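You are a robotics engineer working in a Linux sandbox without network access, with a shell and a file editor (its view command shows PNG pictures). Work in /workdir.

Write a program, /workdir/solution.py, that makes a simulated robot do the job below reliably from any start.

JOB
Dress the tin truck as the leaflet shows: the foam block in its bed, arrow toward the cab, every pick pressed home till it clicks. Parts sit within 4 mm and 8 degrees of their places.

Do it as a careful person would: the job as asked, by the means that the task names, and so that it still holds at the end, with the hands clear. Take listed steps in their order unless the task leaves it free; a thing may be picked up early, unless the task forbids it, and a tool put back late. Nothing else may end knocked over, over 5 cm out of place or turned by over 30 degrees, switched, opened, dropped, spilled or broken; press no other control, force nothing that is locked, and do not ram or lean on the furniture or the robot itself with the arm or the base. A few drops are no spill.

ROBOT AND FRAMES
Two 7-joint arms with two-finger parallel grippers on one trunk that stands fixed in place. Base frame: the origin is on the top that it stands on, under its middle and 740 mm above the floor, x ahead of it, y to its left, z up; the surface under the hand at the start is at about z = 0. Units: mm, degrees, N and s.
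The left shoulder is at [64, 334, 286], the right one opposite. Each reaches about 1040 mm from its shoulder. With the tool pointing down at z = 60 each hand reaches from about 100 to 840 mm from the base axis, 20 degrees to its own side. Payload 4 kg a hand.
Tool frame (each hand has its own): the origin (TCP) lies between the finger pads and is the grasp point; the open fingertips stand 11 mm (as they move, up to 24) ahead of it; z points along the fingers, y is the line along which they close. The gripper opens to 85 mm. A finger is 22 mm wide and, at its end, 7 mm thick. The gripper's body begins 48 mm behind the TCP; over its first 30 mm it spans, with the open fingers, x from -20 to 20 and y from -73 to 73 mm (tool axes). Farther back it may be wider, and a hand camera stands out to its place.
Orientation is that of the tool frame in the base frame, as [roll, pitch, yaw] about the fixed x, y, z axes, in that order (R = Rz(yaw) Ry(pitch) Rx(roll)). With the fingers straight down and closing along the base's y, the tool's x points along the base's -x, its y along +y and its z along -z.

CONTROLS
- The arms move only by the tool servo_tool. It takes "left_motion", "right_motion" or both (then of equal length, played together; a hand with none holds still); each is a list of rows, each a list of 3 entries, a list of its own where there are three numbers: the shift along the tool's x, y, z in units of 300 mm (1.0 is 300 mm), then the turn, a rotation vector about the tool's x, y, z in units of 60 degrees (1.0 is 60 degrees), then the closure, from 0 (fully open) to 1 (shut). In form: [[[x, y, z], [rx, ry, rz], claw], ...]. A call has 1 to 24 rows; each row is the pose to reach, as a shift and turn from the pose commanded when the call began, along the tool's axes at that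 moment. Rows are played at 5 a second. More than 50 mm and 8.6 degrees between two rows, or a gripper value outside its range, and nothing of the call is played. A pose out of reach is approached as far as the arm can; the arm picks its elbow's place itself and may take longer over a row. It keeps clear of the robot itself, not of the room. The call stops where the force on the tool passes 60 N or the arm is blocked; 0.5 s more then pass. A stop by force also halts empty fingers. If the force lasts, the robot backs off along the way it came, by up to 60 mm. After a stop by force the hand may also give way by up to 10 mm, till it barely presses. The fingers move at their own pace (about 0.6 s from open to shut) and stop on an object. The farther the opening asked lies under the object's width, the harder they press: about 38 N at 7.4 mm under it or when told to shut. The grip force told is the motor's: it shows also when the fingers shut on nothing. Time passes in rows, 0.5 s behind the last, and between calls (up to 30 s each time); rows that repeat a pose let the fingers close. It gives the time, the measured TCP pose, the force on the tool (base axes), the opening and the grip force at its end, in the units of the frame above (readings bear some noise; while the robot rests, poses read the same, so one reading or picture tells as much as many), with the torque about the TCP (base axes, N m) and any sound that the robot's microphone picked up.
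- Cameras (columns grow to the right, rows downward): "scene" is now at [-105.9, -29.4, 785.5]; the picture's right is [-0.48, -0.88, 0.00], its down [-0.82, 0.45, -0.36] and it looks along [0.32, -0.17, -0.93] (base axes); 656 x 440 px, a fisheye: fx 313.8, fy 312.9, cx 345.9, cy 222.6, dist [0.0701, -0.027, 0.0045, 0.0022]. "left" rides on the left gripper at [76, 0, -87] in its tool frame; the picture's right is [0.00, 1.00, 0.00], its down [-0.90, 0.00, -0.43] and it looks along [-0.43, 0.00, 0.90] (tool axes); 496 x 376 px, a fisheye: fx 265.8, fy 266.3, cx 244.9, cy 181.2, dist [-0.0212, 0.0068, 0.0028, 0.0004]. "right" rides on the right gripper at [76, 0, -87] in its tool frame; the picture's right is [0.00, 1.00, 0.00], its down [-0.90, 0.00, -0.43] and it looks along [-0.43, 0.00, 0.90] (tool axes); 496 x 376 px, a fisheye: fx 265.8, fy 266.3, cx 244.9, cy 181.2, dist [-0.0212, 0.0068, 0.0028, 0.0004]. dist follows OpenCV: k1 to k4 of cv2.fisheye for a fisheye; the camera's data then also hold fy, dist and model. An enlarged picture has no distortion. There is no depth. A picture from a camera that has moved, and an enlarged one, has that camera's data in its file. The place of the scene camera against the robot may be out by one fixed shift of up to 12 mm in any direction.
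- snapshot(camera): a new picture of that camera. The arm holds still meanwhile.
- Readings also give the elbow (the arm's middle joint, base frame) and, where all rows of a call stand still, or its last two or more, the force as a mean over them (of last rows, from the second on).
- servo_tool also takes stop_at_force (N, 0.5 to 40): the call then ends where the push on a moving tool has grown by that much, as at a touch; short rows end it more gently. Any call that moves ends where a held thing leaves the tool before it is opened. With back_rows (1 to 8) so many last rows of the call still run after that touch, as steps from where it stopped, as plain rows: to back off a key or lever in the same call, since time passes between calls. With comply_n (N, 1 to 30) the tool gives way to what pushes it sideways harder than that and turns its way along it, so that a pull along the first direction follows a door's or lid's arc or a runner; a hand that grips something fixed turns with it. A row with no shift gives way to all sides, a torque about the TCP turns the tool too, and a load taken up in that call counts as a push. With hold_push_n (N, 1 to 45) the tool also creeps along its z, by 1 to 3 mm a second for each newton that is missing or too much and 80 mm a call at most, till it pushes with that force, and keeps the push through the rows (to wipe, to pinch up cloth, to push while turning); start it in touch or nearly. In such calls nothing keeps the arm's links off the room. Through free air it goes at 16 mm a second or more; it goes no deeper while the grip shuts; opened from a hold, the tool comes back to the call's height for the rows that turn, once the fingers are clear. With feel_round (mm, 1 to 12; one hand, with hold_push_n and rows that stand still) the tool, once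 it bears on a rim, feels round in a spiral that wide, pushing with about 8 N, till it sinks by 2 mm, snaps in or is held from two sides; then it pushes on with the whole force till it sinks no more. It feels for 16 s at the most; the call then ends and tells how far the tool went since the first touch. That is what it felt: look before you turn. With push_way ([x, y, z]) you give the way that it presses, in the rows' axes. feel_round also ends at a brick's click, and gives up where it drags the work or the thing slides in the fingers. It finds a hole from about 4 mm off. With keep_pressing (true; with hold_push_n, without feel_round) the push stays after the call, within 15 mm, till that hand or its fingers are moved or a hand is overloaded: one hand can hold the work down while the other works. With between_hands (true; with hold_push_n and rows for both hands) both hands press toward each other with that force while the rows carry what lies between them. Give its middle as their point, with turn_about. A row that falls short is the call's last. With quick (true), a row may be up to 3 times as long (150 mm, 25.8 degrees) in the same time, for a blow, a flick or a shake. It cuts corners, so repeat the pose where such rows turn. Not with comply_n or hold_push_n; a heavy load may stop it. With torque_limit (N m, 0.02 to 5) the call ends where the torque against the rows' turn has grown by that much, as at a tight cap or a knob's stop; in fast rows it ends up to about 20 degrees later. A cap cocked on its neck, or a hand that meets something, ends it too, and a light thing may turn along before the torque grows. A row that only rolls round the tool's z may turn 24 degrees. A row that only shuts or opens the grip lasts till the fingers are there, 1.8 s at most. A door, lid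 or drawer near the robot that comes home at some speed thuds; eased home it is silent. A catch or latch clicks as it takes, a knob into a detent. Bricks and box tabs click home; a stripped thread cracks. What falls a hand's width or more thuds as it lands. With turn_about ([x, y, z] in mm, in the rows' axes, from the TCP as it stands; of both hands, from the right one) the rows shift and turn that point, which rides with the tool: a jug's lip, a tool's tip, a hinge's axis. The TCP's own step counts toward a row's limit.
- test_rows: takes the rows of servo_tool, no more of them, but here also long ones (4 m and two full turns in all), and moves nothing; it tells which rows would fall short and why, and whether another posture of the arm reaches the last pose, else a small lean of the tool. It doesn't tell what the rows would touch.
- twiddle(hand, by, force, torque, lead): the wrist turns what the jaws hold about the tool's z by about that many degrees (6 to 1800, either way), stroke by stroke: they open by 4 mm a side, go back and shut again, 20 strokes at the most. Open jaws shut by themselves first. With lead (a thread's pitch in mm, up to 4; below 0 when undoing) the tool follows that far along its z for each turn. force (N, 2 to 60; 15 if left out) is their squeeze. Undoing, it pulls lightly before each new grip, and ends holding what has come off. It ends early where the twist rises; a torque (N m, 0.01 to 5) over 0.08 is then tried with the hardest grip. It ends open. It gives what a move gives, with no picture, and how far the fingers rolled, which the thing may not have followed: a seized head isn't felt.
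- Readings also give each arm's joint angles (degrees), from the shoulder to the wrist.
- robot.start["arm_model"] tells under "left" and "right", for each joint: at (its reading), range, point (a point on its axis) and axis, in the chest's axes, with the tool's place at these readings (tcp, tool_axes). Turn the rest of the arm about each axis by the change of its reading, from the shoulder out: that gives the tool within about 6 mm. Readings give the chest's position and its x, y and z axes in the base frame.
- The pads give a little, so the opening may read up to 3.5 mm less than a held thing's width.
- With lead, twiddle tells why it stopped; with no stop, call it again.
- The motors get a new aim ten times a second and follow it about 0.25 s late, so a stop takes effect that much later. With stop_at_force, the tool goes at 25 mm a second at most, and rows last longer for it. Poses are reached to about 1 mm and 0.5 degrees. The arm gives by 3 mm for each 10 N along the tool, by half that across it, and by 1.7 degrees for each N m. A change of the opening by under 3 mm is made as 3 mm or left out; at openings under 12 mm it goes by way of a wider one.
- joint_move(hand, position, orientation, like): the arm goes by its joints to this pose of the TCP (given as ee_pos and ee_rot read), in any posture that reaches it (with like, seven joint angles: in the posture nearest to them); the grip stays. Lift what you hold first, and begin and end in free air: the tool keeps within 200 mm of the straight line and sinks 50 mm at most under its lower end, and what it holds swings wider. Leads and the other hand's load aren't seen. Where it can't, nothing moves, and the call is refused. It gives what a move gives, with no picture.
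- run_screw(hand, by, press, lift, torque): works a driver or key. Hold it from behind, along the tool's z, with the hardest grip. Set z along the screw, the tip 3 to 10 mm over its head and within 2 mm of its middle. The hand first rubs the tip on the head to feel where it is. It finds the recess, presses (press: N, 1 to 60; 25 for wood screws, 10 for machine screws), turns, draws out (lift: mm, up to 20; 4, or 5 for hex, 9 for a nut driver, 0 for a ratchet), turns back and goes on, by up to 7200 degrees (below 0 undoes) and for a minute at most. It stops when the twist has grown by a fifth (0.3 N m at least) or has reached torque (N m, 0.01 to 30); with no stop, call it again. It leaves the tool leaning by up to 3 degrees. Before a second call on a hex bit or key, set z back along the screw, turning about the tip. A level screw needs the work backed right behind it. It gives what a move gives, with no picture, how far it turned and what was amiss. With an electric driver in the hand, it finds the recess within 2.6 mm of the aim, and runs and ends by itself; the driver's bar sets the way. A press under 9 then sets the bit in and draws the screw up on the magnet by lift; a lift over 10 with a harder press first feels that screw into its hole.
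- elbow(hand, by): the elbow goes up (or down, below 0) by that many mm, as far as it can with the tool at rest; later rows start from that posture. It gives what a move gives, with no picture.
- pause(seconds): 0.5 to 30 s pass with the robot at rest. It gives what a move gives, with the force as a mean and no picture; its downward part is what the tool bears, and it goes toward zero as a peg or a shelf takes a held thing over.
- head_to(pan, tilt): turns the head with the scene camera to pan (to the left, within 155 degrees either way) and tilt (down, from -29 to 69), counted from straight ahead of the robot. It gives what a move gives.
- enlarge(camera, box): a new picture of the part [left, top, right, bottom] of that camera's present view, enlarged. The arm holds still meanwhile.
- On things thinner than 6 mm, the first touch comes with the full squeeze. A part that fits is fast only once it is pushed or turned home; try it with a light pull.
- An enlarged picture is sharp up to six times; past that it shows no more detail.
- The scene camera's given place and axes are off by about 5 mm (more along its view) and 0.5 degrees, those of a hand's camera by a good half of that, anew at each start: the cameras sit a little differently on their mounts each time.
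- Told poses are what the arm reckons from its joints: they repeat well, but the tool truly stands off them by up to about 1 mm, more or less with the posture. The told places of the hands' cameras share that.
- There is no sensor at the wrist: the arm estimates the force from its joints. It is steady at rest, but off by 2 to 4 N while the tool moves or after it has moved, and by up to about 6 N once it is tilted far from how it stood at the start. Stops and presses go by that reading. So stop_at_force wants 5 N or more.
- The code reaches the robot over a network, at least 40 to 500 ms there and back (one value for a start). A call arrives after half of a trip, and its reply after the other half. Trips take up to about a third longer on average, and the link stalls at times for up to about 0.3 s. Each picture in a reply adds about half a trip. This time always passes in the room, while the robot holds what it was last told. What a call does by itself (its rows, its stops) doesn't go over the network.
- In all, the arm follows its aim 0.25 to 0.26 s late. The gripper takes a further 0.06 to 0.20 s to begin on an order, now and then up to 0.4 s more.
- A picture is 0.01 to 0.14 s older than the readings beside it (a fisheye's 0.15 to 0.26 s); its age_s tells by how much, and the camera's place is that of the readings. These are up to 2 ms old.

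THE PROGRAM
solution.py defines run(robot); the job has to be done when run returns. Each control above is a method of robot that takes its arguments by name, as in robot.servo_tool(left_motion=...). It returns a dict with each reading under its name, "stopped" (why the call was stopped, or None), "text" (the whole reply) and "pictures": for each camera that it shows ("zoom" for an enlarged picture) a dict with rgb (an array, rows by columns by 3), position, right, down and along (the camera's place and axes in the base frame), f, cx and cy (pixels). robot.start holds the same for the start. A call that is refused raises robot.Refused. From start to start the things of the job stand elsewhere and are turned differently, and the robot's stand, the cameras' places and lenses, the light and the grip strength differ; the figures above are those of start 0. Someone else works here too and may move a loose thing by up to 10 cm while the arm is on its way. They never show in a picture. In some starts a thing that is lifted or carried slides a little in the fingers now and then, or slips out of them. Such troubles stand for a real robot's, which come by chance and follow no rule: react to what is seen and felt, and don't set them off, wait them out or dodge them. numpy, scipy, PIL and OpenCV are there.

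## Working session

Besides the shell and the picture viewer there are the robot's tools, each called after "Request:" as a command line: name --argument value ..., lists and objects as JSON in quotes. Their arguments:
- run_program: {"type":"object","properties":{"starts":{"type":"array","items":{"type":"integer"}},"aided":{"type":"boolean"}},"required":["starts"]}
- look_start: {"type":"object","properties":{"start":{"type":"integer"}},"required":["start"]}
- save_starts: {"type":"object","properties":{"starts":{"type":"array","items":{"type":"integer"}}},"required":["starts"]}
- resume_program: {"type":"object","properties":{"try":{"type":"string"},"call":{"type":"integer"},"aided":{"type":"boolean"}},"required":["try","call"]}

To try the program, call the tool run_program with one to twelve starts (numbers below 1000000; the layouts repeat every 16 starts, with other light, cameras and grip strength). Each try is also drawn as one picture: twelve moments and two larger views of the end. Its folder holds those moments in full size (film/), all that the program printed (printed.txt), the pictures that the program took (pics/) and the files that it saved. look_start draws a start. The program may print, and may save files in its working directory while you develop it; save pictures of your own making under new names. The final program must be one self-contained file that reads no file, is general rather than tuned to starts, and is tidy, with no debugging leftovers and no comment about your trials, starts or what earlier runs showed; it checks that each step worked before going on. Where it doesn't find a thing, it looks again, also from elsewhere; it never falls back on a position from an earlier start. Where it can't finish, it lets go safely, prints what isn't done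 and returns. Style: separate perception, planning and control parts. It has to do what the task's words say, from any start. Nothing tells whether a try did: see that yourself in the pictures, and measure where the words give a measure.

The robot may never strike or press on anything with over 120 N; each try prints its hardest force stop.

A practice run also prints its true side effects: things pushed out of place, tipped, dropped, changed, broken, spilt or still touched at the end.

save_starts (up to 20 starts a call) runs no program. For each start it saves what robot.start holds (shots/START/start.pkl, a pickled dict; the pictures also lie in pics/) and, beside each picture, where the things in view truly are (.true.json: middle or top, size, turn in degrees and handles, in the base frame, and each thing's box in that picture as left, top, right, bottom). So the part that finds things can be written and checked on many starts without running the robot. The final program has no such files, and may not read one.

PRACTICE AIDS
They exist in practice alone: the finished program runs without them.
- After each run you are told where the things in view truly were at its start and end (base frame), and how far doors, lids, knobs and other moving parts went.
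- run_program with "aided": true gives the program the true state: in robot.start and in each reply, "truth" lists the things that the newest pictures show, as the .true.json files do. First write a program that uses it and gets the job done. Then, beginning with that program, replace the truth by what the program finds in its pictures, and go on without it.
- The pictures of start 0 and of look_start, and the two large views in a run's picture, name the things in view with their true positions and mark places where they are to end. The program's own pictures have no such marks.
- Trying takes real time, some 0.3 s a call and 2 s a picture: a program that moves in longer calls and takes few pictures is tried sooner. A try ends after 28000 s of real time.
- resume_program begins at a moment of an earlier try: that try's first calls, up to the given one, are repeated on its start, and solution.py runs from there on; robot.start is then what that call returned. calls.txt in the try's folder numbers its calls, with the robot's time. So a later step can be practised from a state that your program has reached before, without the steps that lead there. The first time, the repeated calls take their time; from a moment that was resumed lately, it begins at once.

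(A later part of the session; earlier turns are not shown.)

```bash
cd /workdir; cat src/73_shifting* src/60_control* src/62_moves*; cat dev/trace.py
```

```text
# =============================================================================
# The job: making room for the hands
# =============================================================================

class Shifter:
    """Frees a pick: rolls the truck off it and back again, pushes the long rack a little away, or drags it out."""

    def __init__(self, arms, scene, pilot, lookout):
        self.arms, self.scene, self.pilot, self.lookout = arms, scene, pilot, lookout
        self.rolled = 0.0      # how far the robot has pushed the truck forward
        self.shoved = False    # whether it has pushed the rack

    def best_hand(self, planner, scene, *task):
        """The hand for which a planner finds the best pose, and that pose (None if there is none)."""
        choices = {hand: planner(scene, hand, self.arms.joints(hand), *task) for hand in HANDS}
        hand = min(HANDS, key=lambda hand: choices[hand][1])
        return hand, choices[hand][0]

    def may_roll(self, distance):
        """Whether the truck can be pushed that far, and back to its place afterwards."""
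        scene, back = self.scene, -self.rolled - distance
        return (can_push(scene, "truck", distance * scene.frames["truck"][:3, 0])
                and self.best_hand(pushing_pose, scene, distance)[1] is not None
                and (abs(back) < 30 or self.best_hand(pushing_pose, scene.rolled(distance), back)[1] is not None))

    def roll(self, distance):
        """Push the truck forward or back with the fingertips, and see where it stops."""
        arms, before = self.arms, self.scene.frames["truck"]
        hand, touch = self.best_hand(pushing_pose, self.scene, distance)
        if touch is None:
            raise NoWay("no way to push the truck")
        start, end = (shift(way * before[:3, 0]) @ touch for way in (-np.sign(distance) * PUSH_RUN_UP, distance))
        arms.set_gap(hand, 0)
        self.pilot.go(hand, start, [end])
        arms.slide(hand, end, row_mm=3, stop_at_force=10)
        pushed = (arms.tool(hand) - touch)[:3, 3] @ before[:3, 0]
        arms.slide(hand, shift(-np.sign(distance) * PUSH_RUN_UP * before[:3, 0]) @ arms.tool(hand))
        self.scene.frames = self.scene.rolled(pushed).frames
        try:
            if self.scene.free_holes():
                self.lookout.look_at_foam()
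        finally:
            self.rolled += place(inverse(before), self.scene.frames["truck"][:3, 3])[0]

    def roll_back(self):
        if abs(self.rolled) > 12:
            self.roll(-self.rolled)
        if abs(self.rolled) > 30:
            raise Setback("the truck is not back in its place")

    def shoves(self, pick):
        """The steps by which the long rack may be pushed away from a pick."""
        rack = self.scene.frames.get("long rack")
        if self.shoved or rack is None:
            return []
        step = -SHOVE * np.sign(place(inverse(rack), pick.middle)[1]) * rack[:3, 1]
        return [step] if can_push(self.scene, "long rack", step) else []

    def shove(self, step):
        """Push the long rack aside with the sides of the fingers, and see where it stops."""
        arms, (hand, start) = self.arms, self.best_hand(shoving_pose, self.scene, step)
        if start is None:
            raise NoWay("no way to push the rack")
        rack = World({"rack": (self.scene.frames["long rack"], LONG_RACK)})
        touch = shift(unit(step) * rack.room(place_balls(start, hand_balls(SHOVE_GAP)), table=False)) @ start
        arms.set_gap(hand, SHOVE_GAP)
        self.pilot.go(hand, start @ shift(-STAND_OFF * Z), [start])
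        if arms.slide(hand, start, row_mm=3, stop_at_force=7):
            arms.slide(hand, start @ shift(-STAND_OFF * Z))
            raise Setback("the fingers did not get down beside the rack")
        arms.slide(hand, shift(step) @ touch, row_mm=3, stop_at_force=15)
        self.shoved = True
        self.scene.frames = self.scene.pushed("long rack", (arms.tool(hand) - touch)[:3, 3] * (1, 1, 0)).frames
        clear = shift(-6 * unit(step)) @ arms.tool(hand)
        arms.slide(hand, clear, clear @ shift(-STAND_OFF * Z), row_mm=12)
        self.lookout.look_at_rack("long rack")

    def drags(self, pick):
        """The best steps by which a hand can drag a pick."""
        return [step for step in drag_steps(self.scene, pick)[:5]
                if self.best_hand(dragging_pose, self.scene, pick, step)[1] is not None][:2]

    def drag(self, pick, step):
        """Draw a flat pick over the table under the fingertips."""
        arms, (hand, touch) = self.arms, self.best_hand(dragging_pose, self.scene, pick, step)
        arms.set_gap(hand, 0)
        self.pilot.go(hand, touch @ shift(-STAND_OFF * Z), [touch, shift(step) @ touch])
        if not arms.slide(hand, touch @ shift(-8 * Z), row_mm=8, stop_at_force=10):
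            arms.slide(hand, shift(-3 * Z) @ touch, row_mm=1, stop_at_force=9)
            arms.slide(hand, shift(step - Z) @ arms.tool(hand), row_mm=4, stop_at_force=15)
            pick.frame = shift((arms.tool(hand) - touch)[:3, 3] * (1, 1, 0)) @ pick.frame
        arms.slide(hand, arms.tool(hand) @ shift(-STAND_OFF * Z), row_mm=12)
# =============================================================================
# Control: the arms, the grippers and the cameras
# =============================================================================

class Arms:
    """Moves the robot and keeps its latest readings."""

    ROW_MM, ROW_DEGREES, ROWS_PER_CALL = 46.0, 8.0, 20

    def __init__(self, robot):
        self.robot, self.reading, self.sounds = robot, dict(robot.start), []
        self.claw = {hand: 0.0 for hand in HANDS}
        self.load = {hand: np.zeros((0, 4)) for hand in HANDS}    # what each hand carries, as balls
        self.cameras = {hand: Camera(hand) for hand in HANDS}
        self.lenses = {hand: Picture(robot.start["pictures"][hand], self.cameras[hand], None) for hand in HANDS}
        self.mounts = {hand: inverse(self.tool(hand)) @ self.lenses[hand].told for hand in HANDS}

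    def call(self, control, **arguments):
        try:
            reply = getattr(self.robot, control)(**arguments)
        except self.robot.Refused as refusal:
            raise NoWay(f"{control} was refused: {refusal}") from refusal
        self.reading.update(reply)
        if reply.get("heard"):
            self.sounds.append(str(reply["heard"]))
        return reply

    def has_heard(self, sound):
        return any(sound in heard for heard in self.sounds)

    def tool(self, hand):
        rotation = Rotation.from_euler("xyz", self.reading[hand + "_ee_rot"], degrees=True)
        return pose(rotation.as_matrix(), self.reading[hand + "_ee_pos"])

    def joints(self, hand):
        return np.array(self.reading[hand + "_joint angles"], float)

    def postures(self):
        return {hand: self.joints(hand) for hand in HANDS}

    def gap(self, hand):
        return float(self.reading[hand + "_finger_gap"])

    def force(self, hand):
        return np.array(self.reading[hand + "_wrist_force"], float)

    def balls(self, hand):
        """The gripper and its load, in the tool frame."""
        return np.vstack([hand_balls(round(self.gap(hand))), self.load[hand]])

    def body(self, hand, loaded=True):
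        """The arm and its gripper, in the base frame."""
        gripper = self.balls(hand) if loaded else hand_balls(round(self.gap(hand)))
        return np.vstack([arm_balls(hand, self.joints(hand))[1], place_balls(self.tool(hand), gripper)])

    def eye(self, hand):
        return (self.tool(hand) @ self.mounts[hand])[:3, 3]

    def play(self, hand, tools, **options):
        """One row for each tool pose. Tells whether the call was stopped."""
        steps = inverse(self.tool(hand)) @ np.asarray(tools)
        turns = Rotation.from_matrix(steps[:, :3, :3]).as_rotvec(degrees=True)
        rows = [[(step[:3, 3] / 300).tolist(), (vector / 60).tolist(), self.claw[hand]]
                for step, vector in zip(steps, turns)]
        return bool(self.call("servo_tool", **{hand + "_motion": rows}, **options)["stopped"])

    def follow(self, hand, way, row_mm=ROW_MM, **options):
        """Follow closely spaced tool poses. Tells whether the move was stopped."""
        distance, angle = apart(way[:-1], way[1:])
        progress = np.append(0, np.cumsum(np.maximum(distance / row_mm, angle / self.ROW_DEGREES)))
        marks = np.linspace(0, progress[-1], int(progress[-1] * 1.08) + 2)[1:]
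        rows = way[np.minimum(np.searchsorted(progress, marks), len(way) - 1)]
        rows[-1] = way[-1]
        for part in np.array_split(rows, -(-len(rows) // self.ROWS_PER_CALL)):
            if self.play(hand, part, **options):
                return True
            distance, angle = apart(self.tool(hand), part[-1])
            if distance > 12 or angle > 4:
                return True
        return False

    def slide(self, hand, *goals, row_mm=30.0, **options):
        """Go in straight lines through the poses. Tells whether the move was stopped."""
        corners = [self.tool(hand), *goals]
        way = np.vstack([between(a, b, np.linspace(0, 1, 400)) for a, b in zip(corners, corners[1:])])
        return self.follow(hand, way, row_mm, **options)

    def swing(self, hand, joints, tool=None, splits=3):
        """Move the joints evenly to a posture; in shorter legs if the robot refuses the whole."""
        goal = forward(hand, joints)[0] if tool is None else tool
        angles = Rotation.from_matrix(goal[:3, :3]).as_euler("xyz", degrees=True)
        try:
            reply = self.call("joint_move", hand=hand, position=goal[:3, 3].tolist(), orientation=angles.tolist(),
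                              like=joints.tolist())
        except NoWay:
            if not splits:
                raise
            self.swing(hand, (self.joints(hand) + joints) / 2, None, splits - 1)
            return self.swing(hand, joints, tool, splits - 1)
        if reply["stopped"] or np.abs(self.joints(hand) - joints).max() > 25:
            raise NoWay(f"the {hand} arm did not get to its goal")

    def travel(self, world, hand, goal):
        """Go to a tool pose by a free way."""
        *corners, last = plan_route(world, hand, self.joints(hand), posture(hand, goal), self.balls(hand))
        for corner in corners:
            self.swing(hand, corner)
        self.swing(hand, last, goal)

    def set_gap(self, hand, gap):
        """Drive the fingers to a gap; tells the gap at which they stop."""
        claw = float(np.clip(1 - gap / FULL_GAP, 0, 1))
        if claw != self.claw[hand]:
            self.claw[hand] = claw
            self.play(hand, [self.tool(hand)] * 2)
        return self.gap(hand)

    def picture(self, hand, box=None):
        """A picture from a hand's camera, or an enlarged part of it."""
        if box is None:
            data = self.call("snapshot", camera=hand)["pictures"][hand]
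        else:
            data = self.call("enlarge", camera=hand, box=[int(round(edge)) for edge in box])["pictures"]["zoom"]
        return Picture(data, self.cameras[hand], np.vstack([self.body(side, loaded=False) for side in HANDS]))

    def close_up(self, hand, points, margin):
        """An enlarged picture of some points and a margin round them."""
        lens = self.lenses[hand]
        corners = np.reshape(points, (-1, 1, 3)) + margin * np.vstack([np.eye(3), -np.eye(3)])
        pixels = np.clip(lens.project(corners.reshape(-1, 3), self.tool(hand) @ self.mounts[hand]), 0, lens.size)
        half = np.clip(np.ptp(pixels, axis=0).max(), 60, lens.size.min()) / 2
        middle = np.clip((pixels.min(0) + pixels.max(0)) / 2, half, lens.size - half)
        return self.picture(hand, [*(middle - half), *(middle + half)])
class Pilot:
    """Moves the two arms through the scene, out of each other's way."""

    def __init__(self, arms, scene):
        self.arms, self.scene = arms, scene
        self.used = []    # poses that were tried for the present step; another try should differ

    def world(self, hand):
        """What a hand must keep clear of, the other arm included."""
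        return self.scene.world().plus(other=self.arms.body(OTHER[hand]))

    def choose(self, hand, tools, costs, world=None, **options):
        world = self.scene.world() if world is None else world
        costs = costs + staleness(hand, tools, self.used)
        return best_pose(world, hand, self.arms.joints(hand), tools, costs, self.arms.balls(hand), **options)

    def park(self, hand):
        joints = self.arms.joints(hand)
        if np.abs(joints - PARKING[hand])[:6].max() > 3:
            parked = np.append(PARKING[hand][:6], np.clip(joints[6], -160, 160))
            self.arms.travel(self.world(hand), hand, forward(hand, parked)[0])

    def park_both(self):
        with contextlib.suppress(NoWay):
            self.park("right")
        self.park("left")
        self.park("right")

    def sweep(self, hand, tools):
        """The arm, the gripper and its load at some tool poses, as balls."""
        links = arm_balls(hand, posture(hand, tools))[1]
        return np.concatenate([links, place_balls(tools, self.arms.balls(hand))], 1).reshape(-1, 4)

    def crowds(self, hand, tools):
        return ball_room(self.sweep(hand, tools), self.arms.body(OTHER[hand])) < 40

    def go(self, hand, goal, later=()):
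        """Bring a hand to a pose; the other arm is parked if it is in the way there or at the `later` poses."""
        self.used.append((hand, goal))
        if not self.crowds(hand, np.array([goal, *later])):
            with contextlib.suppress(NoWay):
                return self.arms.travel(self.world(hand), hand, goal)
        try:
            self.park(OTHER[hand])
        except NoWay:
            self.park(hand)
            self.park(OTHER[hand])
        self.arms.travel(self.world(hand), hand, goal)

    def face(self, spot, eyes, costs, hands=HANDS):
        """Bring the camera that can do it best to one of the eyes, looking at `spot`; tells its hand."""
        tools, costs = looking_poses(spot, eyes), np.reshape(costs, (len(eyes), -1))
        for _ in range(3):
            choices = {hand: self.choose(hand, tools, costs, spot=spot) for hand in hands}
            choices = [(cost + 7 * self.crowds(hand, goal[None]), hand, goal)
                       for hand, (goal, cost) in choices.items() if goal is not None]
            if not choices:
                break
            _, hand, goal = min(choices, key=lambda choice: choice[0])
            try:
                self.go(hand, goal)
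            except NoWay:
                costs = np.where(apart(tools, goal)[1] < 45, np.inf, costs)
                continue
            if ball_room(sight_balls(self.arms.eye(hand), spot), self.arms.body(OTHER[hand])) < 0:
                self.park(OTHER[hand])
            return hand
        raise NoWay("no place to look from")
# ---- development tracer (not part of the final program)
import pickle as _pk, time as _tm, os as _os, resource as _rs, traceback as _tb, builtins as _bi
_L=open('log.txt','w',buffering=1); _G=dict(depth=0,pics=[],calls=0,truth=[],arms=None,job=None)
np.set_printoptions(precision=1,suppress=True,linewidth=200)
def _log(*a):
    A=_G['arms']; _bi.print('%6.1f #%d p%d'%(A.reading['time_s'] if A else 0,_G['calls'],len(_G['pics'])-1),' '*_G['depth']+' '.join(map(str,a)),file=_L)
def print(*a):
    if len(a)>1 and isinstance(a[1],Exception) and not isinstance(a[1],Setback): _log(_tb.format_exc()); _bi.print("BUG")
    _log('PRINT',*a); _bi.print('%.0f'%_G['arms'].reading['time_s'],*a)
    _G['n']=_G.get('n',0)+(a[0]=='setback:')
    if _G['n']>_G.get('limit',11): raise RuntimeError('dev: too many setbacks')
def _err(p):
    tt=[t for t in _G['truth'] if p.kind.name in t['name'] and 'size' in t]
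    if not tt: return ''
    L={CREAM:77,PINK:82}.get(p.kind,p.kind.top+p.kind.foot); mid=place(p.frame,(L/2-p.kind.foot)*Z)
    t=min(tt,key=lambda t:np.linalg.norm(t['centre']-mid))
    return ' err%s dt%.0f(t%d)'%(mid-t['centre'],angle_between(p.frame[:3,2],Z)-t['tilt'],t['tilt'])+(' dyaw%.0f'%((yaw_of(p.frame)-t['yaw']+90)%180-90) if p.kind.flat else '')
def _fmt(v):
    if isinstance(v,Pick): return '<%s %s ax%s s%.2f sp%.1f%s>'%(v.kind.name,v.middle.round(),(v.frame[:3,2]*100).round().astype(int),v.score,v.spread,_err(v))
    if isinstance(v,Grip): return '<%s z%.0f lean%.0f bite%.1f op%d>'%(v.part,place(v.tool,(fingertip(v.width)-v.bite)*Z)[2],angle_between(-v.tool[:3,2],Z)*(1 if v.tool[2,0]<0 else -1),v.bite,v.opening)
    if isinstance(v,Taking): return '<%s %s c%.1f dep%s>'%(v.hand,_fmt(v.grip),v.cost,None if v.departure is None else v.departure[0].round())
    if isinstance(v,Insertion): return '<ins yaw%.0f short%d c%.1f>'%(yaw_of(v.frame),v.short,v.cost)
    if isinstance(v,Kind): return v.name
    if isinstance(v,np.ndarray) and v.shape==(4,4): return '[%s z%s x%s]'%(v[:3,3],(v[:3,2]*100).round().astype(int),(v[:3,0]*100).round().astype(int))
    if isinstance(v,(list,tuple)): return '('+','.join(filter(None,map(_fmt,v[:13])))+')'
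    if isinstance(v,(str,int,bool,np.bool_)) or v is None: return str(v)
    if isinstance(v,float): return '%.2f'%v
    if isinstance(v,np.ndarray) and v.size<5: return str(v)
    return ''
def _wrap(owner,name,enter=True):
    f=getattr(owner,name) if owner else globals()[name]
    def g(*a,**k):
        if enter: _log(name,*filter(None,map(_fmt,a)))
        _G['depth']+=1; t=_tm.process_time()
        try: r=f(*a,**k)
        except Exception as e: _G['depth']-=1; _log('!!',name,e); raise
        _G['depth']-=1
        if r is not None: _log('=',name,_fmt(r),'cpu%.0f'%(_tm.process_time()-t) if _tm.process_time()-t>3 else '')
        return r
    setattr(owner,name,g) if owner else globals().__setitem__(name,g)
_call=Arms.call; _MV=[]
def _c(self,control,**k):
    _G['arms']=self; h='left' if 'left_motion' in k or k.get('hand')=='left' else 'right'; j0,t0,T0=self.joints(h),self.reading['time_s'],self.tool(h)
    try: r=_call(self,control,**k)
    except Setback as e: _log('  refused',h[0],j0.round(),np.round(k.get('like',0)),self.joints(OTHER[h]).round(),str(e)[22:200]); raise
    _G['calls']+=1
    if control=='servo_tool' and not r['stopped']:
        rows=k[h+'_motion']; d,a=apart(self.tool(h),T0@nudge(np.append(np.multiply(rows[-1][0],300),np.multiply(rows[-1][1],60))))
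        if d>14 or a>3: _log('  short',h[0],'%.0f %.0f'%(d,a),self.joints(h).round(),self.joints(OTHER[h]).round(),' '.join(l for l in r['text'].split('\n') if not l.startswith(('left_','right_','time','chest','head')))[:300])
    if control in('servo_tool','elbow','joint_move'): _MV.append((control,h,j0,T0,k.get(h+'_motion'),self.joints(h),r['time_s']-t0,r['stopped'],_G['calls'],self.joints(OTHER[h])))
    for t in r.get('truth',[]):
        if 'size' in t: _G['truth']=[u for u in _G['truth'] if not(u['name']==t['name'] and (u['call']<_G['calls'] and (np.linalg.norm(np.subtract(u['centre'],t['centre']))<60 or _G['calls']-u['call']>0)))]+[dict(t,call=_G['calls'])]
    h='left' if 'left_motion' in k or k.get('hand')=='left' else 'right'
    if control=='joint_move' and (r['stopped'] or r.get('heard') or np.abs(self.joints(h)-k['like']).max()>6): _log(control,h,self.joints(h).round(),np.round(k['like']),r['stopped'],r.get('heard'))
    if control=='servo_tool' and (r['stopped'] or r.get('heard') or 'stop_at_force' in k or len(k[h+'_motion'])==2 and not np.any(np.abs(k[h+'_motion'][0][0])>1e-6)):
        _log('  .',h[0],np.array(r[h+'_ee_pos']),'F',np.array(r[h+'_wrist_force']),'gap',r[h+'_finger_gap'],r[h+'_grasp_force'],(r['stopped'] or '').replace('the force on the tool changed by as much as was asked','FORCE').split(';')[0][:110]+(str(self.joints(h).round()) if 'blocked' in str(r['stopped']) else ''),r.get('heard') or '')
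    return r
Arms.call=_c
_pic=Arms.picture
def _p(self,hand,box=None):
    p=_pic(self,hand,box); p.index=len(_G['pics'])
    _G['pics'].append(dict(hand=hand,told=p.told,focal=p.focal,middle=p.middle,lens=p.lens,balls=p.robot_balls.astype('f4'),mount=p.camera.mount,grey=p.camera.grey,call=_G['calls'],truth=list(_G['truth']),tools={h:self.tool(h) for h in HANDS}))
    return p
Arms.picture=_p
def _pack(p): return (SEARCH_ORDER.index(p.kind),p.frame,p.score,p.spread)
def _state(job):
    s=job.scene; P=job.planter.handler
    return dict(table=s.table,frames=dict(s.frames),loose=[_pack(p) for p in s.loose],home=list(s.home),loaded=s.loaded,call=_G['calls'],pic=len(_G['pics']),claw=dict(job.arms.claw),rolled=job.shifter.rolled,shoved=job.shifter.shoved,
        cams={h:(c.mount,c.grey) for h,c in job.arms.cameras.items()},carrier=job.carrier,joints={h:job.arms.joints(h) for h in HANDS},held=None if P.hand is None else (P.hand,SEARCH_ORDER.index(P.kind),vars(P.grip)))
_ST=[]
def _save(): _pk.dump(dict(pics=_G['pics'],states=_ST,moves=_MV),open('t.pkl','wb'))
def _mark(owner,name):
    f=getattr(owner,name)
    def g(*a,**k):
        _ST.append(dict(_state(_G['job']),at=name)); _save(); return f(*a,**k)
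    setattr(owner,name,g)
def _truthline(*names):
    _log('truth',[(t['name'][:9],t['centre'],t['yaw'],t['tilt']) for t in _G['truth'] if any(n in t['name'] for n in names)])
_ff=Lookout.follow_foam
def _f(self,hand):
    a=self.scene.frames['foam']; r=_ff(self,hand); b=self.scene.frames['foam']; _log('follow_foam',r,b[:3,3]-a[:3,3],'%.1f'%(yaw_of(b)-yaw_of(a)),b[:3,3]); _truthline('foam','tin truck'); return r
Lookout.follow_foam=_f
for _o,_ns in ((Job,'look_round load_foam plant'),(Lookout,'survey calibrate look_at_bed look_at_foam look_at_rack search examine look_aslant'),(Loader,'take lower measure_grip'),(Shifter,'roll shove drag'),(Handler,'take aim_again measure hand_over put_down'),(Planter,'make_room lay_aside show insert push_home press_round'),(Pilot,'park')):
    for _n in _ns.split(): _wrap(_o,_n)
for _o,_n in ((Planter,'best_taking'),(Scene,'find'),(None,'calibrate'),(None,'fit_truck'),(Loader,'foam_in_view')): _wrap(_o,_n,False)
for _o,_n in ((Job,'plant'),(Job,'load_foam'),(Handler,'measure'),(Handler,'aim_again'),(Lookout,'examine'),(Planter,'insert'),(Planter,'fetch'),(Planter,'regrip'),(Job,'clear_away')): _mark(_o,_n)
_fp=fit_pick
def fit_pick(kind,guess,pictures,screens,drift,handle=None,*a,**k):
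    r=_fp(kind,guess,pictures,screens,drift,handle,*a,**k)
    if handle is not None: st=inverse(handle)@r.frame@inverse(_G['job'].planter.handler.held().frame)@handle; _log('inhand',_fmt(r),st[:3,3],Rotation.from_matrix(st[:3,:3]).as_rotvec(degrees=True))
    return r
def _restore(job,S):
    s=job.scene; s.table,s.frames,s.loaded=S['table'],S['frames'],S['loaded']; s.loose=[Pick(SEARCH_ORDER[k],*r) for k,*r in S['loose']]; s.home={i:LEAFLET[i][0] for i in S['home']}
    job.carrier=S['carrier']; job.arms.claw=dict(S['claw'])
    for h,(m,g) in S['cams'].items(): job.arms.cameras[h].mount,job.arms.cameras[h].grey=m,g
    job.shifter.rolled=S.get('rolled',0.); job.shifter.shoved=S.get('shoved',False)
    if S['held']: h,g=S['held'][0],Grip(**S['held'][2]); job.planter.handler.hold(h,Pick(SEARCH_ORDER[S['held'][1]],job.arms.tool(h)@inverse(g.tool)),g)
def _script(job): job.do()
def run(robot):
    if not all(h in robot.start['pictures'] for h in HANDS): robot.start=dict(robot.start,pictures={h:robot.snapshot(camera=h)['pictures'][h] for h in HANDS})
    job=_G['job']=Job(robot); _G['arms']=job.arms
    try: _script(job)
    except Exception: _log(_tb.format_exc()); _bi.print(_tb.format_exc()[-(40 if 'dev: too' in _tb.format_exc() else 500):])
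    _ST.append(dict(_state(job),at='end')); _save()
    _bi.print('home',len(job.scene.home),'t %.0f cpu %.0f mem %d pics %d'%(job.arms.reading['time_s'],_tm.process_time(),_rs.getrusage(0).ru_maxrss/1e3,len(_G['pics'])))
```

```bash
cd /workdir; awk '$1>=1500 && $1<=1640' runs/032_start69/log.txt | cut -c1-220
```

```text
1504.1 #799 p144  !! show no place from which to see the pick in the hand
1504.1 #799 p144 !! plant no place from which to see the pick in the hand
1504.1 #799 p144 PRINT setback: no place from which to see the pick in the hand
1504.1 #799 p144 plant 10
1504.1 #799 p144  show 10
1523.0 #803 p145   follow_foam True [-0.1  0.1 -0. ] 0.0 [ 248.4 -287.7   46.1]
1523.0 #803 p145   truth [('bare tin ', [248.0, -157.0, 124.0], 91.0, 0), ('floral fo', [249.0, -285.0, 102.0], 91.0, 0)]
1523.0 #803 p145  = show True 
1523.0 #803 p145  measure
1523.0 #805 p147   inhand <green leaf [ 344. -151.  325.] ax[ -8   0 100] s0.49 sp1.6 err[0.6 0.3 0.1] dt-0(t5) dyaw0> [-0.8  0.6  0.6] [-4.5 -0.3 -0. ]
1523.0 #805 p147   inhand <green leaf [ 344. -151.  325.] ax[ -8   0 100] s0.49 sp1.6 err[ 0.7  0.4 -0.3] dt-0(t5) dyaw0> [-0.6  0.6  0.2] [-4.5 -0.3 -0. ]
1523.0 #805 p147   inhand <green leaf [ 344. -151.  326.] ax[ -8   0 100] s0.49 sp1.6 err[0.6 0.1 0.6] dt-0(t5) dyaw0> [-1.   0.7  1.1] [-4.6 -0.3 -0. ]
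1523.0 #805 p147   inhand <green leaf [ 344. -150.  321.] ax[ -8  -1 100] s0.47 sp2.1 err[ 0.9  1.3 -4.2] dt-0(t5) dyaw0> [-0.1  0.4 -3.7] [-4.6 -0.5 -0. ]
1523.0 #805 p147   inhand <green leaf [ 344. -151.  326.] ax[ -8   0 100] s0.49 sp1.6 err[ 0.6 -0.1  1.1] dt-0(t5) dyaw0> [-1.2  0.7  1.6] [-4.6 -0.3 -0. ]
1523.0 #805 p147   inhand <green leaf [ 344. -151.  326.] ax[ -8   0 100] s0.49 sp1.6 err[0.6 0.1 0.8] dt-0(t5) dyaw-0> [-0.9  0.7  1.3] [-4.5 -0.3 -0.8]
1523.0 #805 p147   inhand <green leaf [ 344. -151.  326.] ax[ -8   0 100] s0.49 sp1.6 err[0.6 0.2 0.6] dt-0(t5) dyaw-0> [-0.8  0.6  1.1] [-4.5 -0.3 -0.8]
1523.0 #805 p147   inhand <green leaf [ 344. -151.  326.] ax[ -8   0 100] s0.49 sp1.6 err[ 0.5 -0.   1.3] dt-0(t5) dyaw-0> [-1.   0.7  1.8] [-4.5 -0.3 -0.8]
1523.0 #805 p147   inhand <green leaf [ 344. -150.  324.] ax[ -8   0 100] s0.49 sp1.6 err[ 0.7  0.8 -0.9] dt-0(t5) dyaw-0> [-0.1  0.5 -0.4] [-4.5 -0.2 -0.7]
1523.0 #805 p147   inhand <green leaf [ 343. -151.  327.] ax[ -8   0 100] s0.49 sp1.5 err[ 0.5 -0.2  1.9] dt-0(t5) dyaw-0> [-1.2  0.8  2.4] [-4.6 -0.2 -0.8]
1523.0 #805 p147  insert 10
1529.2 #808 p147     . l [ 204.2 -216.2  321.4] F [-0.8 -0.1  1.1] gap 7.3 38.9  
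1530.2 #809 p147     . l [ 205.2 -217.4  315.1] F [-2.3  0.2  0.4] gap 7.3 39.1  
1534.6 #810 p147     . l [ 204.3 -216.3  301.7] F [-0.9  2.   2.5] gap 7.3 38.9  
1536.6 #811 p147     . l [ 205.  -217.4  289.8] F [0.5 2.9 3.5] gap 7.3 38.7  
1536.6 #811 p147  = insert <ins yaw-90 short0 c0.8> 
1536.6 #811 p147  push_home left [[ 204.4 -217.   282.1] z[  -8   -1 -100] x[   1 -100    1]]
1538.3 #812 p147     . l [ 204.4 -217.2  278.7] F [ 0.1 -0.3  2. ] gap 7.3 38.2  
1546.3 #822 p147  = push_home False 
1549.8 #823 p147    . l [ 203.3 -216.6  303.3] F [-0.8  1.4 -1.6] gap 6.8 38.0  
1553.1 #824 p147    . l [ 203.7 -216.4  340.2] F [ 0.6  0.3 -1.2] gap 6.8 38.1  
1553.1 #824 p147 !! plant the green leaf did not click
1553.1 #824 p147 PRINT setback: the green leaf did not click
1553.1 #824 p147 plant 10
1553.1 #824 p147  show 10
1575.8 #834 p148   follow_foam False [0. 0. 0.] 0.0 [ 248.4 -287.7   46.1]
1575.8 #834 p148   truth [('bare tin ', [248.0, -285.0, 124.0], 91.0, 0), ('floral fo', [250.0, -417.0, 102.0], 91.0, 0)]
1575.8 #835 p149   follow_foam False [0. 0. 0.] 0.0 [ 248.4 -287.7   46.1]
1575.8 #835 p149   truth [('bare tin ', [248.0, -285.0, 124.0], 91.0, 0), ('floral fo', [250.0, -417.0, 102.0], 91.0, 0)]
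1575.8 #835 p149  = show False 
1575.8 #835 p149  look_at_foam (right)
1582.2 #840 p151  = look_at_foam () 
1582.2 #840 p151  show 10
1582.2 #840 p151  !! show the grip does not suit the hole
1582.2 #840 p151 !! plant the grip does not suit the hole
1582.2 #840 p151 PRINT setback: the grip does not suit the hole
1582.2 #840 p151 plant 10
1582.2 #840 p151  put_down
1591.5 #843 p151     . l [275.4 146.9  90.6] F [-0.1 -0.7  1.1] gap 5.9 36.9  
1592.9 #844 p151     . l [275.4 146.9  90.6] F [ 0.  -0.6  1.1] gap 18.1 0.1  
1594.7 #845 p151 !! plant the grip does not lead to the hole
1594.7 #845 p151 PRINT setback: the grip does not lead to the hole
1594.7 #845 p151 plant 10
1594.7 #845 p151  examine <green leaf [280. 209.   5.] ax[  -9 -100    0] s0.00 sp9.0 err[-31.2  95.   -1. ] dt-1(t91) dyaw8>
1601.3 #850 p153   = find (<green leaf [311. 112.   7.] ax[22 98 -2] s0.71 sp2.1 err[-0.3 -1.6  1.1] dt-0(t91) dyaw0>) 
1601.3 #850 p153  = examine (<green leaf [311. 113.   6.] ax[21 98 -2] s0.71 sp1.4 err[-0.1 -1.2 -0.2] dt0(t91) dyaw1>,()) 
1601.3 #850 p153  = best_taking <left <stem z-20 lean-90 bite5.8 op22> c0.8 dep[0. 0. 0.]> cpu3
1601.3 #850 p153  take <green leaf [311. 113.   6.] ax[21 98 -2] s0.71 sp1.4 err[-0.1 -1.2 -0.2] dt0(t91) dyaw1> <left <stem z-20 lean-90 bite5.8 op22> c0.8 dep[0. 0. 0.]> ()
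1606.0 #851 p153     . l [264.6 180.4 143.6] F [0.2 0.6 0.1] gap 21.9 0.0  
1614.7 #854 p153   aim_again left <green leaf [311. 113.   6.] ax[21 98 -2] s0.71 sp1.4 err[-0.1 -1.2 -0.2] dt0(t91) dyaw1> <stem z-20 lean-90 bite5.8 op22> ()
1614.7 #855 p154   = aim_again [[295.7  31.   25.5] z[-11   0 -99] x[21 98 -2]] 
1616.7 #856 p154     . l [297.7  30.8  50.9] F [-1.   0.5  0.4] gap 21.9 0.0  
1618.7 #857 p154     . l [296.6  31.1  25.7] F [-1.7  0.9  1.5] gap 21.9 0.1  
1620.1 #858 p154     . l [296.3  30.9  24.8] F [-2.   0.   0.7] gap 4.9 36.1  
1623.8 #859 p154     . l [296.8  31.4  95.6] F [-1.3 -0.2 -0.5] gap 4.9 35.8  
1623.8 #859 p154  hand_over <face z136 lean15 bite9.0 op24>
1625.2 #860 p154     . r [ 270.1 -462.7  361.1] F [-1.9 -2.  -2.4] gap 24.0 0.0  
1631.6 #862 p154   joint_move left [ 79.   6.  -6. 114.  53.  66. -25.] [ 85.   6.   0. 115.  52.  65. -25.] None None
1634.1 #863 p154   measure
1634.1 #865 p156    inhand <green leaf [324. -72. 327.] ax[   4 -100    8] s0.61 sp1.4 err[-0.7 -0.3  0.6] dt0(t85) dyaw-4> [0.6 0.8 0.3] [-0.1  0.9 12.4]
1634.1 #865 p156    inhand <green leaf [325. -72. 326.] ax[   4 -100    8] s0.61 sp1.4 err[-0.5 -0.1  0.4] dt0(t85) dyaw-4> [ 0.3  0.8 -0. ] [-0.1  1.  12.1]
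1634.1 #865 p156    inhand <green leaf [324. -73. 327.] ax[   4 -100    8] s0.61 sp1.4 err[-0.8 -0.6  0.8] dt0(t85) dyaw-3> [0.9 0.7 0.5] [-0.   0.9 12.9]
1634.1 #865 p156    inhand <green leaf [325. -72. 326.] ax[   4 -100    9] s0.62 sp1.4 err[-0.3  0.2  0.2] dt0(t85) dyaw-4> [ 0.   0.8 -0.3] [-0.1  1.  12.6]
1634.1 #865 p156    inhand <green leaf [324. -73. 327.] ax[   4 -100    8] s0.62 sp1.4 err[-1.  -0.9  1. ] dt0(t85) dyaw-3> [1.2 0.7 0.8] [-0.   0.9 16.1]
```

```bash
cd /workdir; grep -n "plant 9\|plant 10\|plant 11" runs/032_start69/log.txt | head -20; awk '$1>=1330 && $1<=1505' runs/032_start69/log.txt | grep -v "inhand" | cut -c1-200; sed -n 1,158p src/30_things.py
```

```text
486:1164.7 #626 p118 plant 9
549:1305.4 #701 p129 plant 9
577:1334.0 #721 p132 plant 10
622:1413.4 #761 p140 plant 10
659:1486.2 #798 p144 plant 10
664:1504.1 #799 p144 plant 10
693:1553.1 #824 p147 plant 10
706:1582.2 #840 p151 plant 10
712:1594.7 #845 p151 plant 10
759:1681.6 #891 p159 plant 11
1330.8 #719 p132    . l [ 291.1 -210.6  282.3] F [ 0.9 -1.5  7.5] gap 7.6 38.5  
1332.4 #720 p132    . l [ 290.9 -210.7  282.3] F [-0.5 -0.8 -1.1] gap 14.3 0.0  
1334.0 #721 p132 plant 10
1334.0 #721 p132  examine <green leaf [ 596. -426.    3.] ax[ 85 -53  -3] s0.69 sp3.8 err[ 0.7 -0.2 -1.8] dt-0(t92) dyaw-0>
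1338.0 #724 p133   park left
1345.1 #727 p134  = examine (<green leaf [ 595. -426.    6.] ax[ 84 -54  -2] s0.86 sp1.3 err[0.1 0.4 1.1] dt-1(t92) dyaw-0>,()) 
1345.1 #727 p134  = best_taking <right <stem z26 lean-90 bite6.1 op22> c0.0 dep[0. 0. 0.]> 
1345.1 #727 p134  take <green leaf [ 595. -426.    6.] ax[ 84 -54  -2] s0.86 sp1.3 err[0.1 0.4 1.1] dt-1(t92) dyaw-0> <right <stem z26 lean-90 bite6.1 op22> c0.0 dep[0. 0. 0.]> ()
1349.4 #728 p134     . r [ 577.6 -346.9  119. ] F [-1.  -0.9  1.9] gap 21.9 0.0  
1353.5 #730 p134   aim_again right <green leaf [ 595. -426.    6.] ax[ 84 -54  -2] s0.86 sp1.3 err[0.1 0.4 1.1] dt-1(t92) dyaw-0> <stem z26 lean-90 bite6.1 op22> ()
1353.5 #731 p135   = aim_again [[ 563.1 -405.3   24.8] z[  -2    1 -100] x[ 84 -54  -2]] 
1355.5 #732 p135     . r [ 563.4 -405.3   49.5] F [-3.2 -1.3  1.7] gap 21.9 0.1  
1357.5 #733 p135     . r [ 563.5 -405.7   24.6] F [-1.4 -1.8  1.7] gap 21.9 0.1  
1358.8 #734 p135     . r [ 563.5 -405.8   24.7] F [-1.6 -1.3  1.5] gap 4.9 35.5  
1362.6 #735 p135     . r [ 563.4 -405.3   94.8] F [-1.  -1.7 -2.3] gap 4.9 35.9  
1362.6 #735 p135  hand_over <face z136 lean-0 bite9.0 op24>
1364.0 #736 p135     . l [469.  272.3 419.7] F [-0.5 -0.8  0. ] gap 24.3 0.1  
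1378.2 #741 p135   measure
1388.3 #747 p137     . l [ 296.1 -124.5  367.2] F [ 1.6 -1.7 -0.7] gap 24.3 0.0  
1390.3 #748 p137     . l [ 311.7 -127.8  350.5] F [-0.1 -1.4 -1.2] gap 24.3 0.0  
1391.7 #749 p137     . l [ 312.5 -125.3  349.7] F [-0.3  2.  -3. ] gap 8.1 38.4  
1392.9 #750 p137     . r [ 394.9 -155.8  260.6] F [-0.3 -1.9 -2.6] gap 18.1 0.0  
1394.7 #751 p137  show 10
1394.7 #751 p137   park right
1413.4 #759 p138   follow_foam True [ 1.3 -1.4  0. ] -0.0 [ 248.5 -287.8   46.1]
1413.4 #759 p138   truth [('bare tin ', [248.0, -157.0, 124.0], 91.0, 0), ('floral fo', [249.0, -285.0, 102.0], 91.0, 0)]
1413.4 #759 p138  = show True 
1413.4 #759 p138  measure
1413.4 #761 p140  insert 10
1413.4 #761 p140  !! insert the grip does not suit the hole
1413.4 #761 p140 !! plant the grip does not suit the hole
1413.4 #761 p140 PRINT setback: the grip does not suit the hole
1413.4 #761 p140 plant 10
1413.4 #761 p140  hand_over <stem z74 lean-90 bite10.0 op22>
1415.8 #762 p140     . r [ 365.2 -233.8  318.1] F [-0.3 -2.1 -2. ] gap 21.9 0.0  
1421.6 #765 p140   measure
1426.3 #769 p142     . r [ 380.5 -157.6  304.4] F [-3.3 -2.4 -1.8] gap 21.9 0.2  
1428.3 #770 p142     . r [ 371.  -134.3  301.3] F [-0.3 -1.3 -3.1] gap 21.9 0.1  
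1429.5 #771 p142     . r [ 370.9 -134.3  301. ] F [-1.2 -0.9 -3. ] gap 4.1 34.5  
1430.7 #772 p142     . l [ 306.9 -134.7  345.7] F [ 2.2 -0.9 -1.5] gap 18.4 0.0  
1432.4 #773 p142  hand_over <face z136 lean-0 bite9.0 op24>
1433.8 #774 p142     . l [ 254.8 -140.8  383.9] F [ 1.4 -2.3 -2.4] gap 24.3 0.0  
1433.8 #774 p142   park left
1447.4 #780 p142   measure
1460.6 #788 p144   joint_move left [  90.    2.   -8.  113.   48.   90. -115.] [  98.    2.    0.  114.   48.   90. -115.] None None
1462.8 #789 p144     . l [288.9  99.9 361.1] F [-0.3 -1.2 -1.2] gap 24.3 0.0  
1464.9 #790 p144     . l [307.9 104.3 346.5] F [ 0.5 -2.1 -1.9] gap 24.3 0.1  
1466.3 #791 p144     . l [307.5 103.  346.3] F [ 2.  -4.5 -1.7] gap 7.6 39.3  
1467.5 #792 p144     . r [368.6 104.6 298.4] F [-0.5 -3.7 -1. ] gap 18.1 0.1  
1469.3 #793 p144  show 10
1469.3 #793 p144   park right
1486.2 #798 p144  !! show no place from which to see the pick in the hand
1486.2 #798 p144 !! plant no place from which to see the pick in the hand
1486.2 #798 p144 PRINT setback: no place from which to see the pick in the hand
1486.2 #798 p144 plant 10
1486.2 #798 p144  show 10
1504.1 #799 p144  !! show no place from which to see the pick in the hand
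1504.1 #799 p144 !! plant no place from which to see the pick in the hand
1504.1 #799 p144 PRINT setback: no place from which to see the pick in the hand
1504.1 #799 p144 plant 10
1504.1 #799 p144  show 10
# =============================================================================
# Models of the things. Boxes are rows (x0, x1, y0, y1, z0, z1) in the thing's own frame.
# =============================================================================

class Outline:
    """Samples of a thing's silhouette.

    Each sample is the outermost point of a padded ellipsoid, in a direction across the line of sight that
    is set by an edge `along` and a `bearing` from it; `outward`, if given, tells which side is outside,
    and `face` moves the sample onto the nearer face of a board.
    """

    def __init__(self, *groups):
        samples = [sample for group in groups for sample in group]
        for key in samples[0]:
            setattr(self, key, np.array([sample[key] for sample in samples]))

    def contour(self, frames, eye):
        """The samples' places and outward directions, in the base frame, as seen from `eye`."""
        sight = unit(self.centre - place(inverse(frames), eye)[..., None, :])
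        side = unit(np.cross(self.along, sight))
        side *= np.where((side * self.outward).sum(-1, keepdims=True) < 0, -1, 1)
        bearing = np.radians(self.bearing)[:, None]
        normal = side * np.cos(bearing) + np.cross(sight, side) * np.sin(bearing)
        points = (self.centre + self.radii * unit(self.radii * normal) + self.pad[:, None] * normal
                  - self.face * np.sign(sight))
        return place(frames, points), normal @ np.swapaxes(frames[..., :3, :3], -1, -2)


def sample(part, colour, centre, slack, radii=0 * Z, pad=0.0, along=Z, bearing=0.0, outward=0 * Z, face=0 * Z):
    return dict(part=part, colour=colour, centre=centre, slack=slack, radii=radii, pad=pad, along=along,
                bearing=bearing, outward=outward, face=face)


def stem_samples(colour, heights, radius=2.5):
    return [sample("stem", colour, z * Z, 0.25, pad=radius, bearing=bearing) for z in heights for bearing in (0, 180)]


def foot_samples(colour, length, radius=2.5, collar=(7, 7, 0.7), height=0):
    """The pointed stem and the collar's underside."""
    return (stem_samples(colour, np.linspace(7.5 - length, -3, 7), radius)
            + [sample("stem", colour, (1.7 - length) * Z, 0.4, pad=1.0, bearing=bearing) for bearing in (0, 180, 270)]
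            + [sample("stem", colour, height * Z, 0.4, radii=collar, bearing=bearing) for bearing in (5, 175, 215, 325)])


def head_samples(colour, height, radii, pad, slack):
    return [sample("head", colour, height * Z, slack, radii, pad, bearing=bearing) for bearing in range(0, 360, 15)]


def polygon_samples(colour, corners, normal, spacing, slack, **shape):
    """The edges of a flat polygon whose corners run anticlockwise about `normal`."""
    corners, samples = np.array(corners, float), []
    for a, b in zip(corners, np.roll(corners, -1, 0)):
        count, along = max(1, round(np.linalg.norm(b - a) / spacing)), unit(b - a)
        samples += [sample("head", colour, a + (b - a) * (k + 0.5) / count, slack, along=along,
                           outward=np.cross(along, normal), **shape) for k in range(count)]
    return samples


def block_outline(colour, box):
    x0, x1, y0, y1, z0, z1 = box
    corners = [(x, y, (z0 + z1) / 2) for x, y in ((x0, y0), (x1, y0), (x1, y1), (x0, y1))]
    return Outline(polygon_samples(colour, corners, Z, 14, 1.0, radii=(z1 - z0) / 2 * Z))


@dataclass(eq=False)
class Kind:
    """A kind of pick. Its frame lies under the collar, z toward the head, x along a blade or board."""
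    name: str
    colour: str
    foot: float           # length of the stem under the collar
    head: float           # height of the head's middle
    top: float
    girth: float          # the head's thickness between the fingers
    flat: bool
    outline: Outline
    balls: np.ndarray
    bare: list            # heights at which the bare stem can be pinched
    stem_share: float = 0.5    # how much the stem counts in recognising it

    @property
    def tip(self):
        return -self.foot * Z


def foot_balls(length):
    return np.vstack([chain((2 - length) * Z, -3 * Z, 2.5, 6), [(0, 0, 4, 6.5)]])


def blossom(colour):
    outline = Outline(foot_samples("stem", 28), head_samples(colour, 27, (3, 3, 0), 16.8, 2.5))
    balls = np.vstack([foot_balls(28), [(0, 0, 19.5, 22.5)]])
    return Kind(colour + " blossom", colour, 28, 19.5, 42, 45, False, outline, balls, [-20, -15])


def pumpkin(colour, radius, bottom, top):
    middle, half = (bottom + top) / 2, (top - bottom) / 2
    core = radius - half + 0.8
    outline = Outline(foot_samples("stem", 24), head_samples(colour, middle, (core, core, 0), half, 1.0))
    ring = (turn(Z, np.arange(0, 360, 45.0))[:, :3, 0] * (radius - half) + middle * Z)
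    balls = np.vstack([foot_balls(24), np.column_stack([ring, np.full(8, half)]), chain(top * Z, (top + 8) * Z, 3, 3)])
    return Kind(colour + " pumpkin", colour, 24, middle, top, 2 * radius, False, outline, balls, [-18, -13])


def leaf(colour, base):
    edge = [(3, 0), (12, 19), (15.5, 31), (14, 44), (9, 54), (3, 64)]
    corners = [(x, 0, base + z) for x, z in edge] + [(-x, 0, base + z) for x, z in edge[::-1]]
    paint = "stem" if colour == "green" else colour
    cone = [sample("stem", "stem", z * Z, 0.6, radii=(7 - z / 2, 7 - z / 2, 0.3), bearing=bearing)
            for z in (2, 4) for bearing in (27, 153)]
    outline = Outline(foot_samples("stem", 28), cone, stem_samples("stem", np.arange(13, base - 3, 6), 2.25),
                      polygon_samples(paint, corners, -Y, 6, 3.0))
    blade = [(x * side, 0, base + z, 4) for x, z in ((11, 10), (17, 22), (17, 34), (12, 47), (5, 58), (6, 28))
             for side in (-1, 1)]
    balls = np.vstack([foot_balls(28), chain(13 * Z, (base + 63) * Z, 2.5, (base + 50) // 7), blade])
    return Kind(colour + " leaf", paint, 28, base + 30, base + 65, 8, True, outline, balls,
                [-20, -14, *range(base - 19, 21, -6)])


SIGN_BOARD = np.array([(-32, 32, -2.5, 2.5, 69, 93.0)])


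def sign():
    corners = [(-32, 0, 69), (32, 0, 69), (32, 0, 93), (-32, 0, 93)]
    outline = Outline(foot_samples("dowel", 24, 2.25, (4.5, 4.5, 4.5), 3), stem_samples("dowel", np.arange(12, 62, 7), 2.25),
                      polygon_samples("black", corners, -Y, 7, 0.6, face=2.5 * Y))
    board = grid(np.linspace(-29.5, 29.5, 9), [0], np.linspace(71.5, 90.5, 4), [3.2])
    balls = np.vstack([foot_balls(24), chain(12 * Z, 66 * Z, 2.5, 8), board])
    return Kind("sign", "black", 24, 81, 94, 5, True, outline, balls, [-14, 24, 36, 48], 0.3)


ORANGE, PURPLE, YELLOW = blossom("orange"), blossom("purple"), blossom("yellow")
CREAM, PINK = pumpkin("cream", 25, 5, 43), pumpkin("pink", 28, 5, 47.5)
RED, GREEN, SIGN = leaf("red", 51), leaf("green", 93), sign()

# The leaflet's steps: which pick goes into which hole of the foam (x toward the cab, z from its foot).
LEAFLET = [(ORANGE, (31, -45, 85)), (ORANGE, (-21, 45, 85)), (PURPLE, (-21, -45, 85)), (PURPLE, (31, 45, 85)),
           (YELLOW, (-67, 0, 85)), (CREAM, (-13, 0, 112)), (PINK, (51, 0, 112)),
           (RED, (-65, -43, 85)), (RED, (-65, 43, 85)), (GREEN, (70, -45, 85)), (GREEN, (70, 45, 85)),
           (SIGN, (18, 12, 112))]
SEARCH_ORDER = [PURPLE, PINK, YELLOW, ORANGE, CREAM, RED, GREEN, SIGN]    # the plainest colours first
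HOLES = np.array([hole for _, hole in LEAFLET], float)
RING_RADIUS = 6.8

FOAM_BOXES = np.array([(-81, 81, -53.5, 53.5, 0, 85), (-39, 81, -19, 19, 85, 112.0)])
LONG_RACK = np.array([(-210, 210, -30, 30, 0, 34.0)])
SQUARE_RACK = np.array([(-100, 100, -62.5, 62.5, 0, 34.0)])
RACKS = {"long rack": (LONG_RACK, grid(np.linspace(-187.5, 187.5, 6), [0], [34])),
         "square rack": (SQUARE_RACK, grid([-75, 0, 75], [-37.5, 37.5], [34]))}    # boxes and holes
TRUCK_BOXES = np.array([
    (-217.5, -48, -62, 62, 40, 126), (-48, 66, -65, 65, 40, 214), (66, 206, -62, 62, 40, 150),
    (196, 217.5, -85, 85, 34, 60), (-85, 72, -92, 92, 34, 46), (55, 70, -92, 92, 150, 180),
    (-206, -80, -93.5, 93.5, 36, 100), (70, 200, -93.5, 93.5, 36, 105),
    *((x - 26, x + 26, y - 13, y + 13, 0, 40) for x in (-142, 133) for y in (-78, 78))], float)
BED_FLOOR = np.array([-131.0, 0, 46])
BED_PLAY = 5.0    # how far the foam can slide to either side
BED_RIM = dict(rear=-216.0, front=-55.0, side=60.5, height=124.0)
EASEL_BOXES = np.array([(-200, -12 * step, -212, 212, 0, 27 * (step + 1)) for step in range(10)], float)
```

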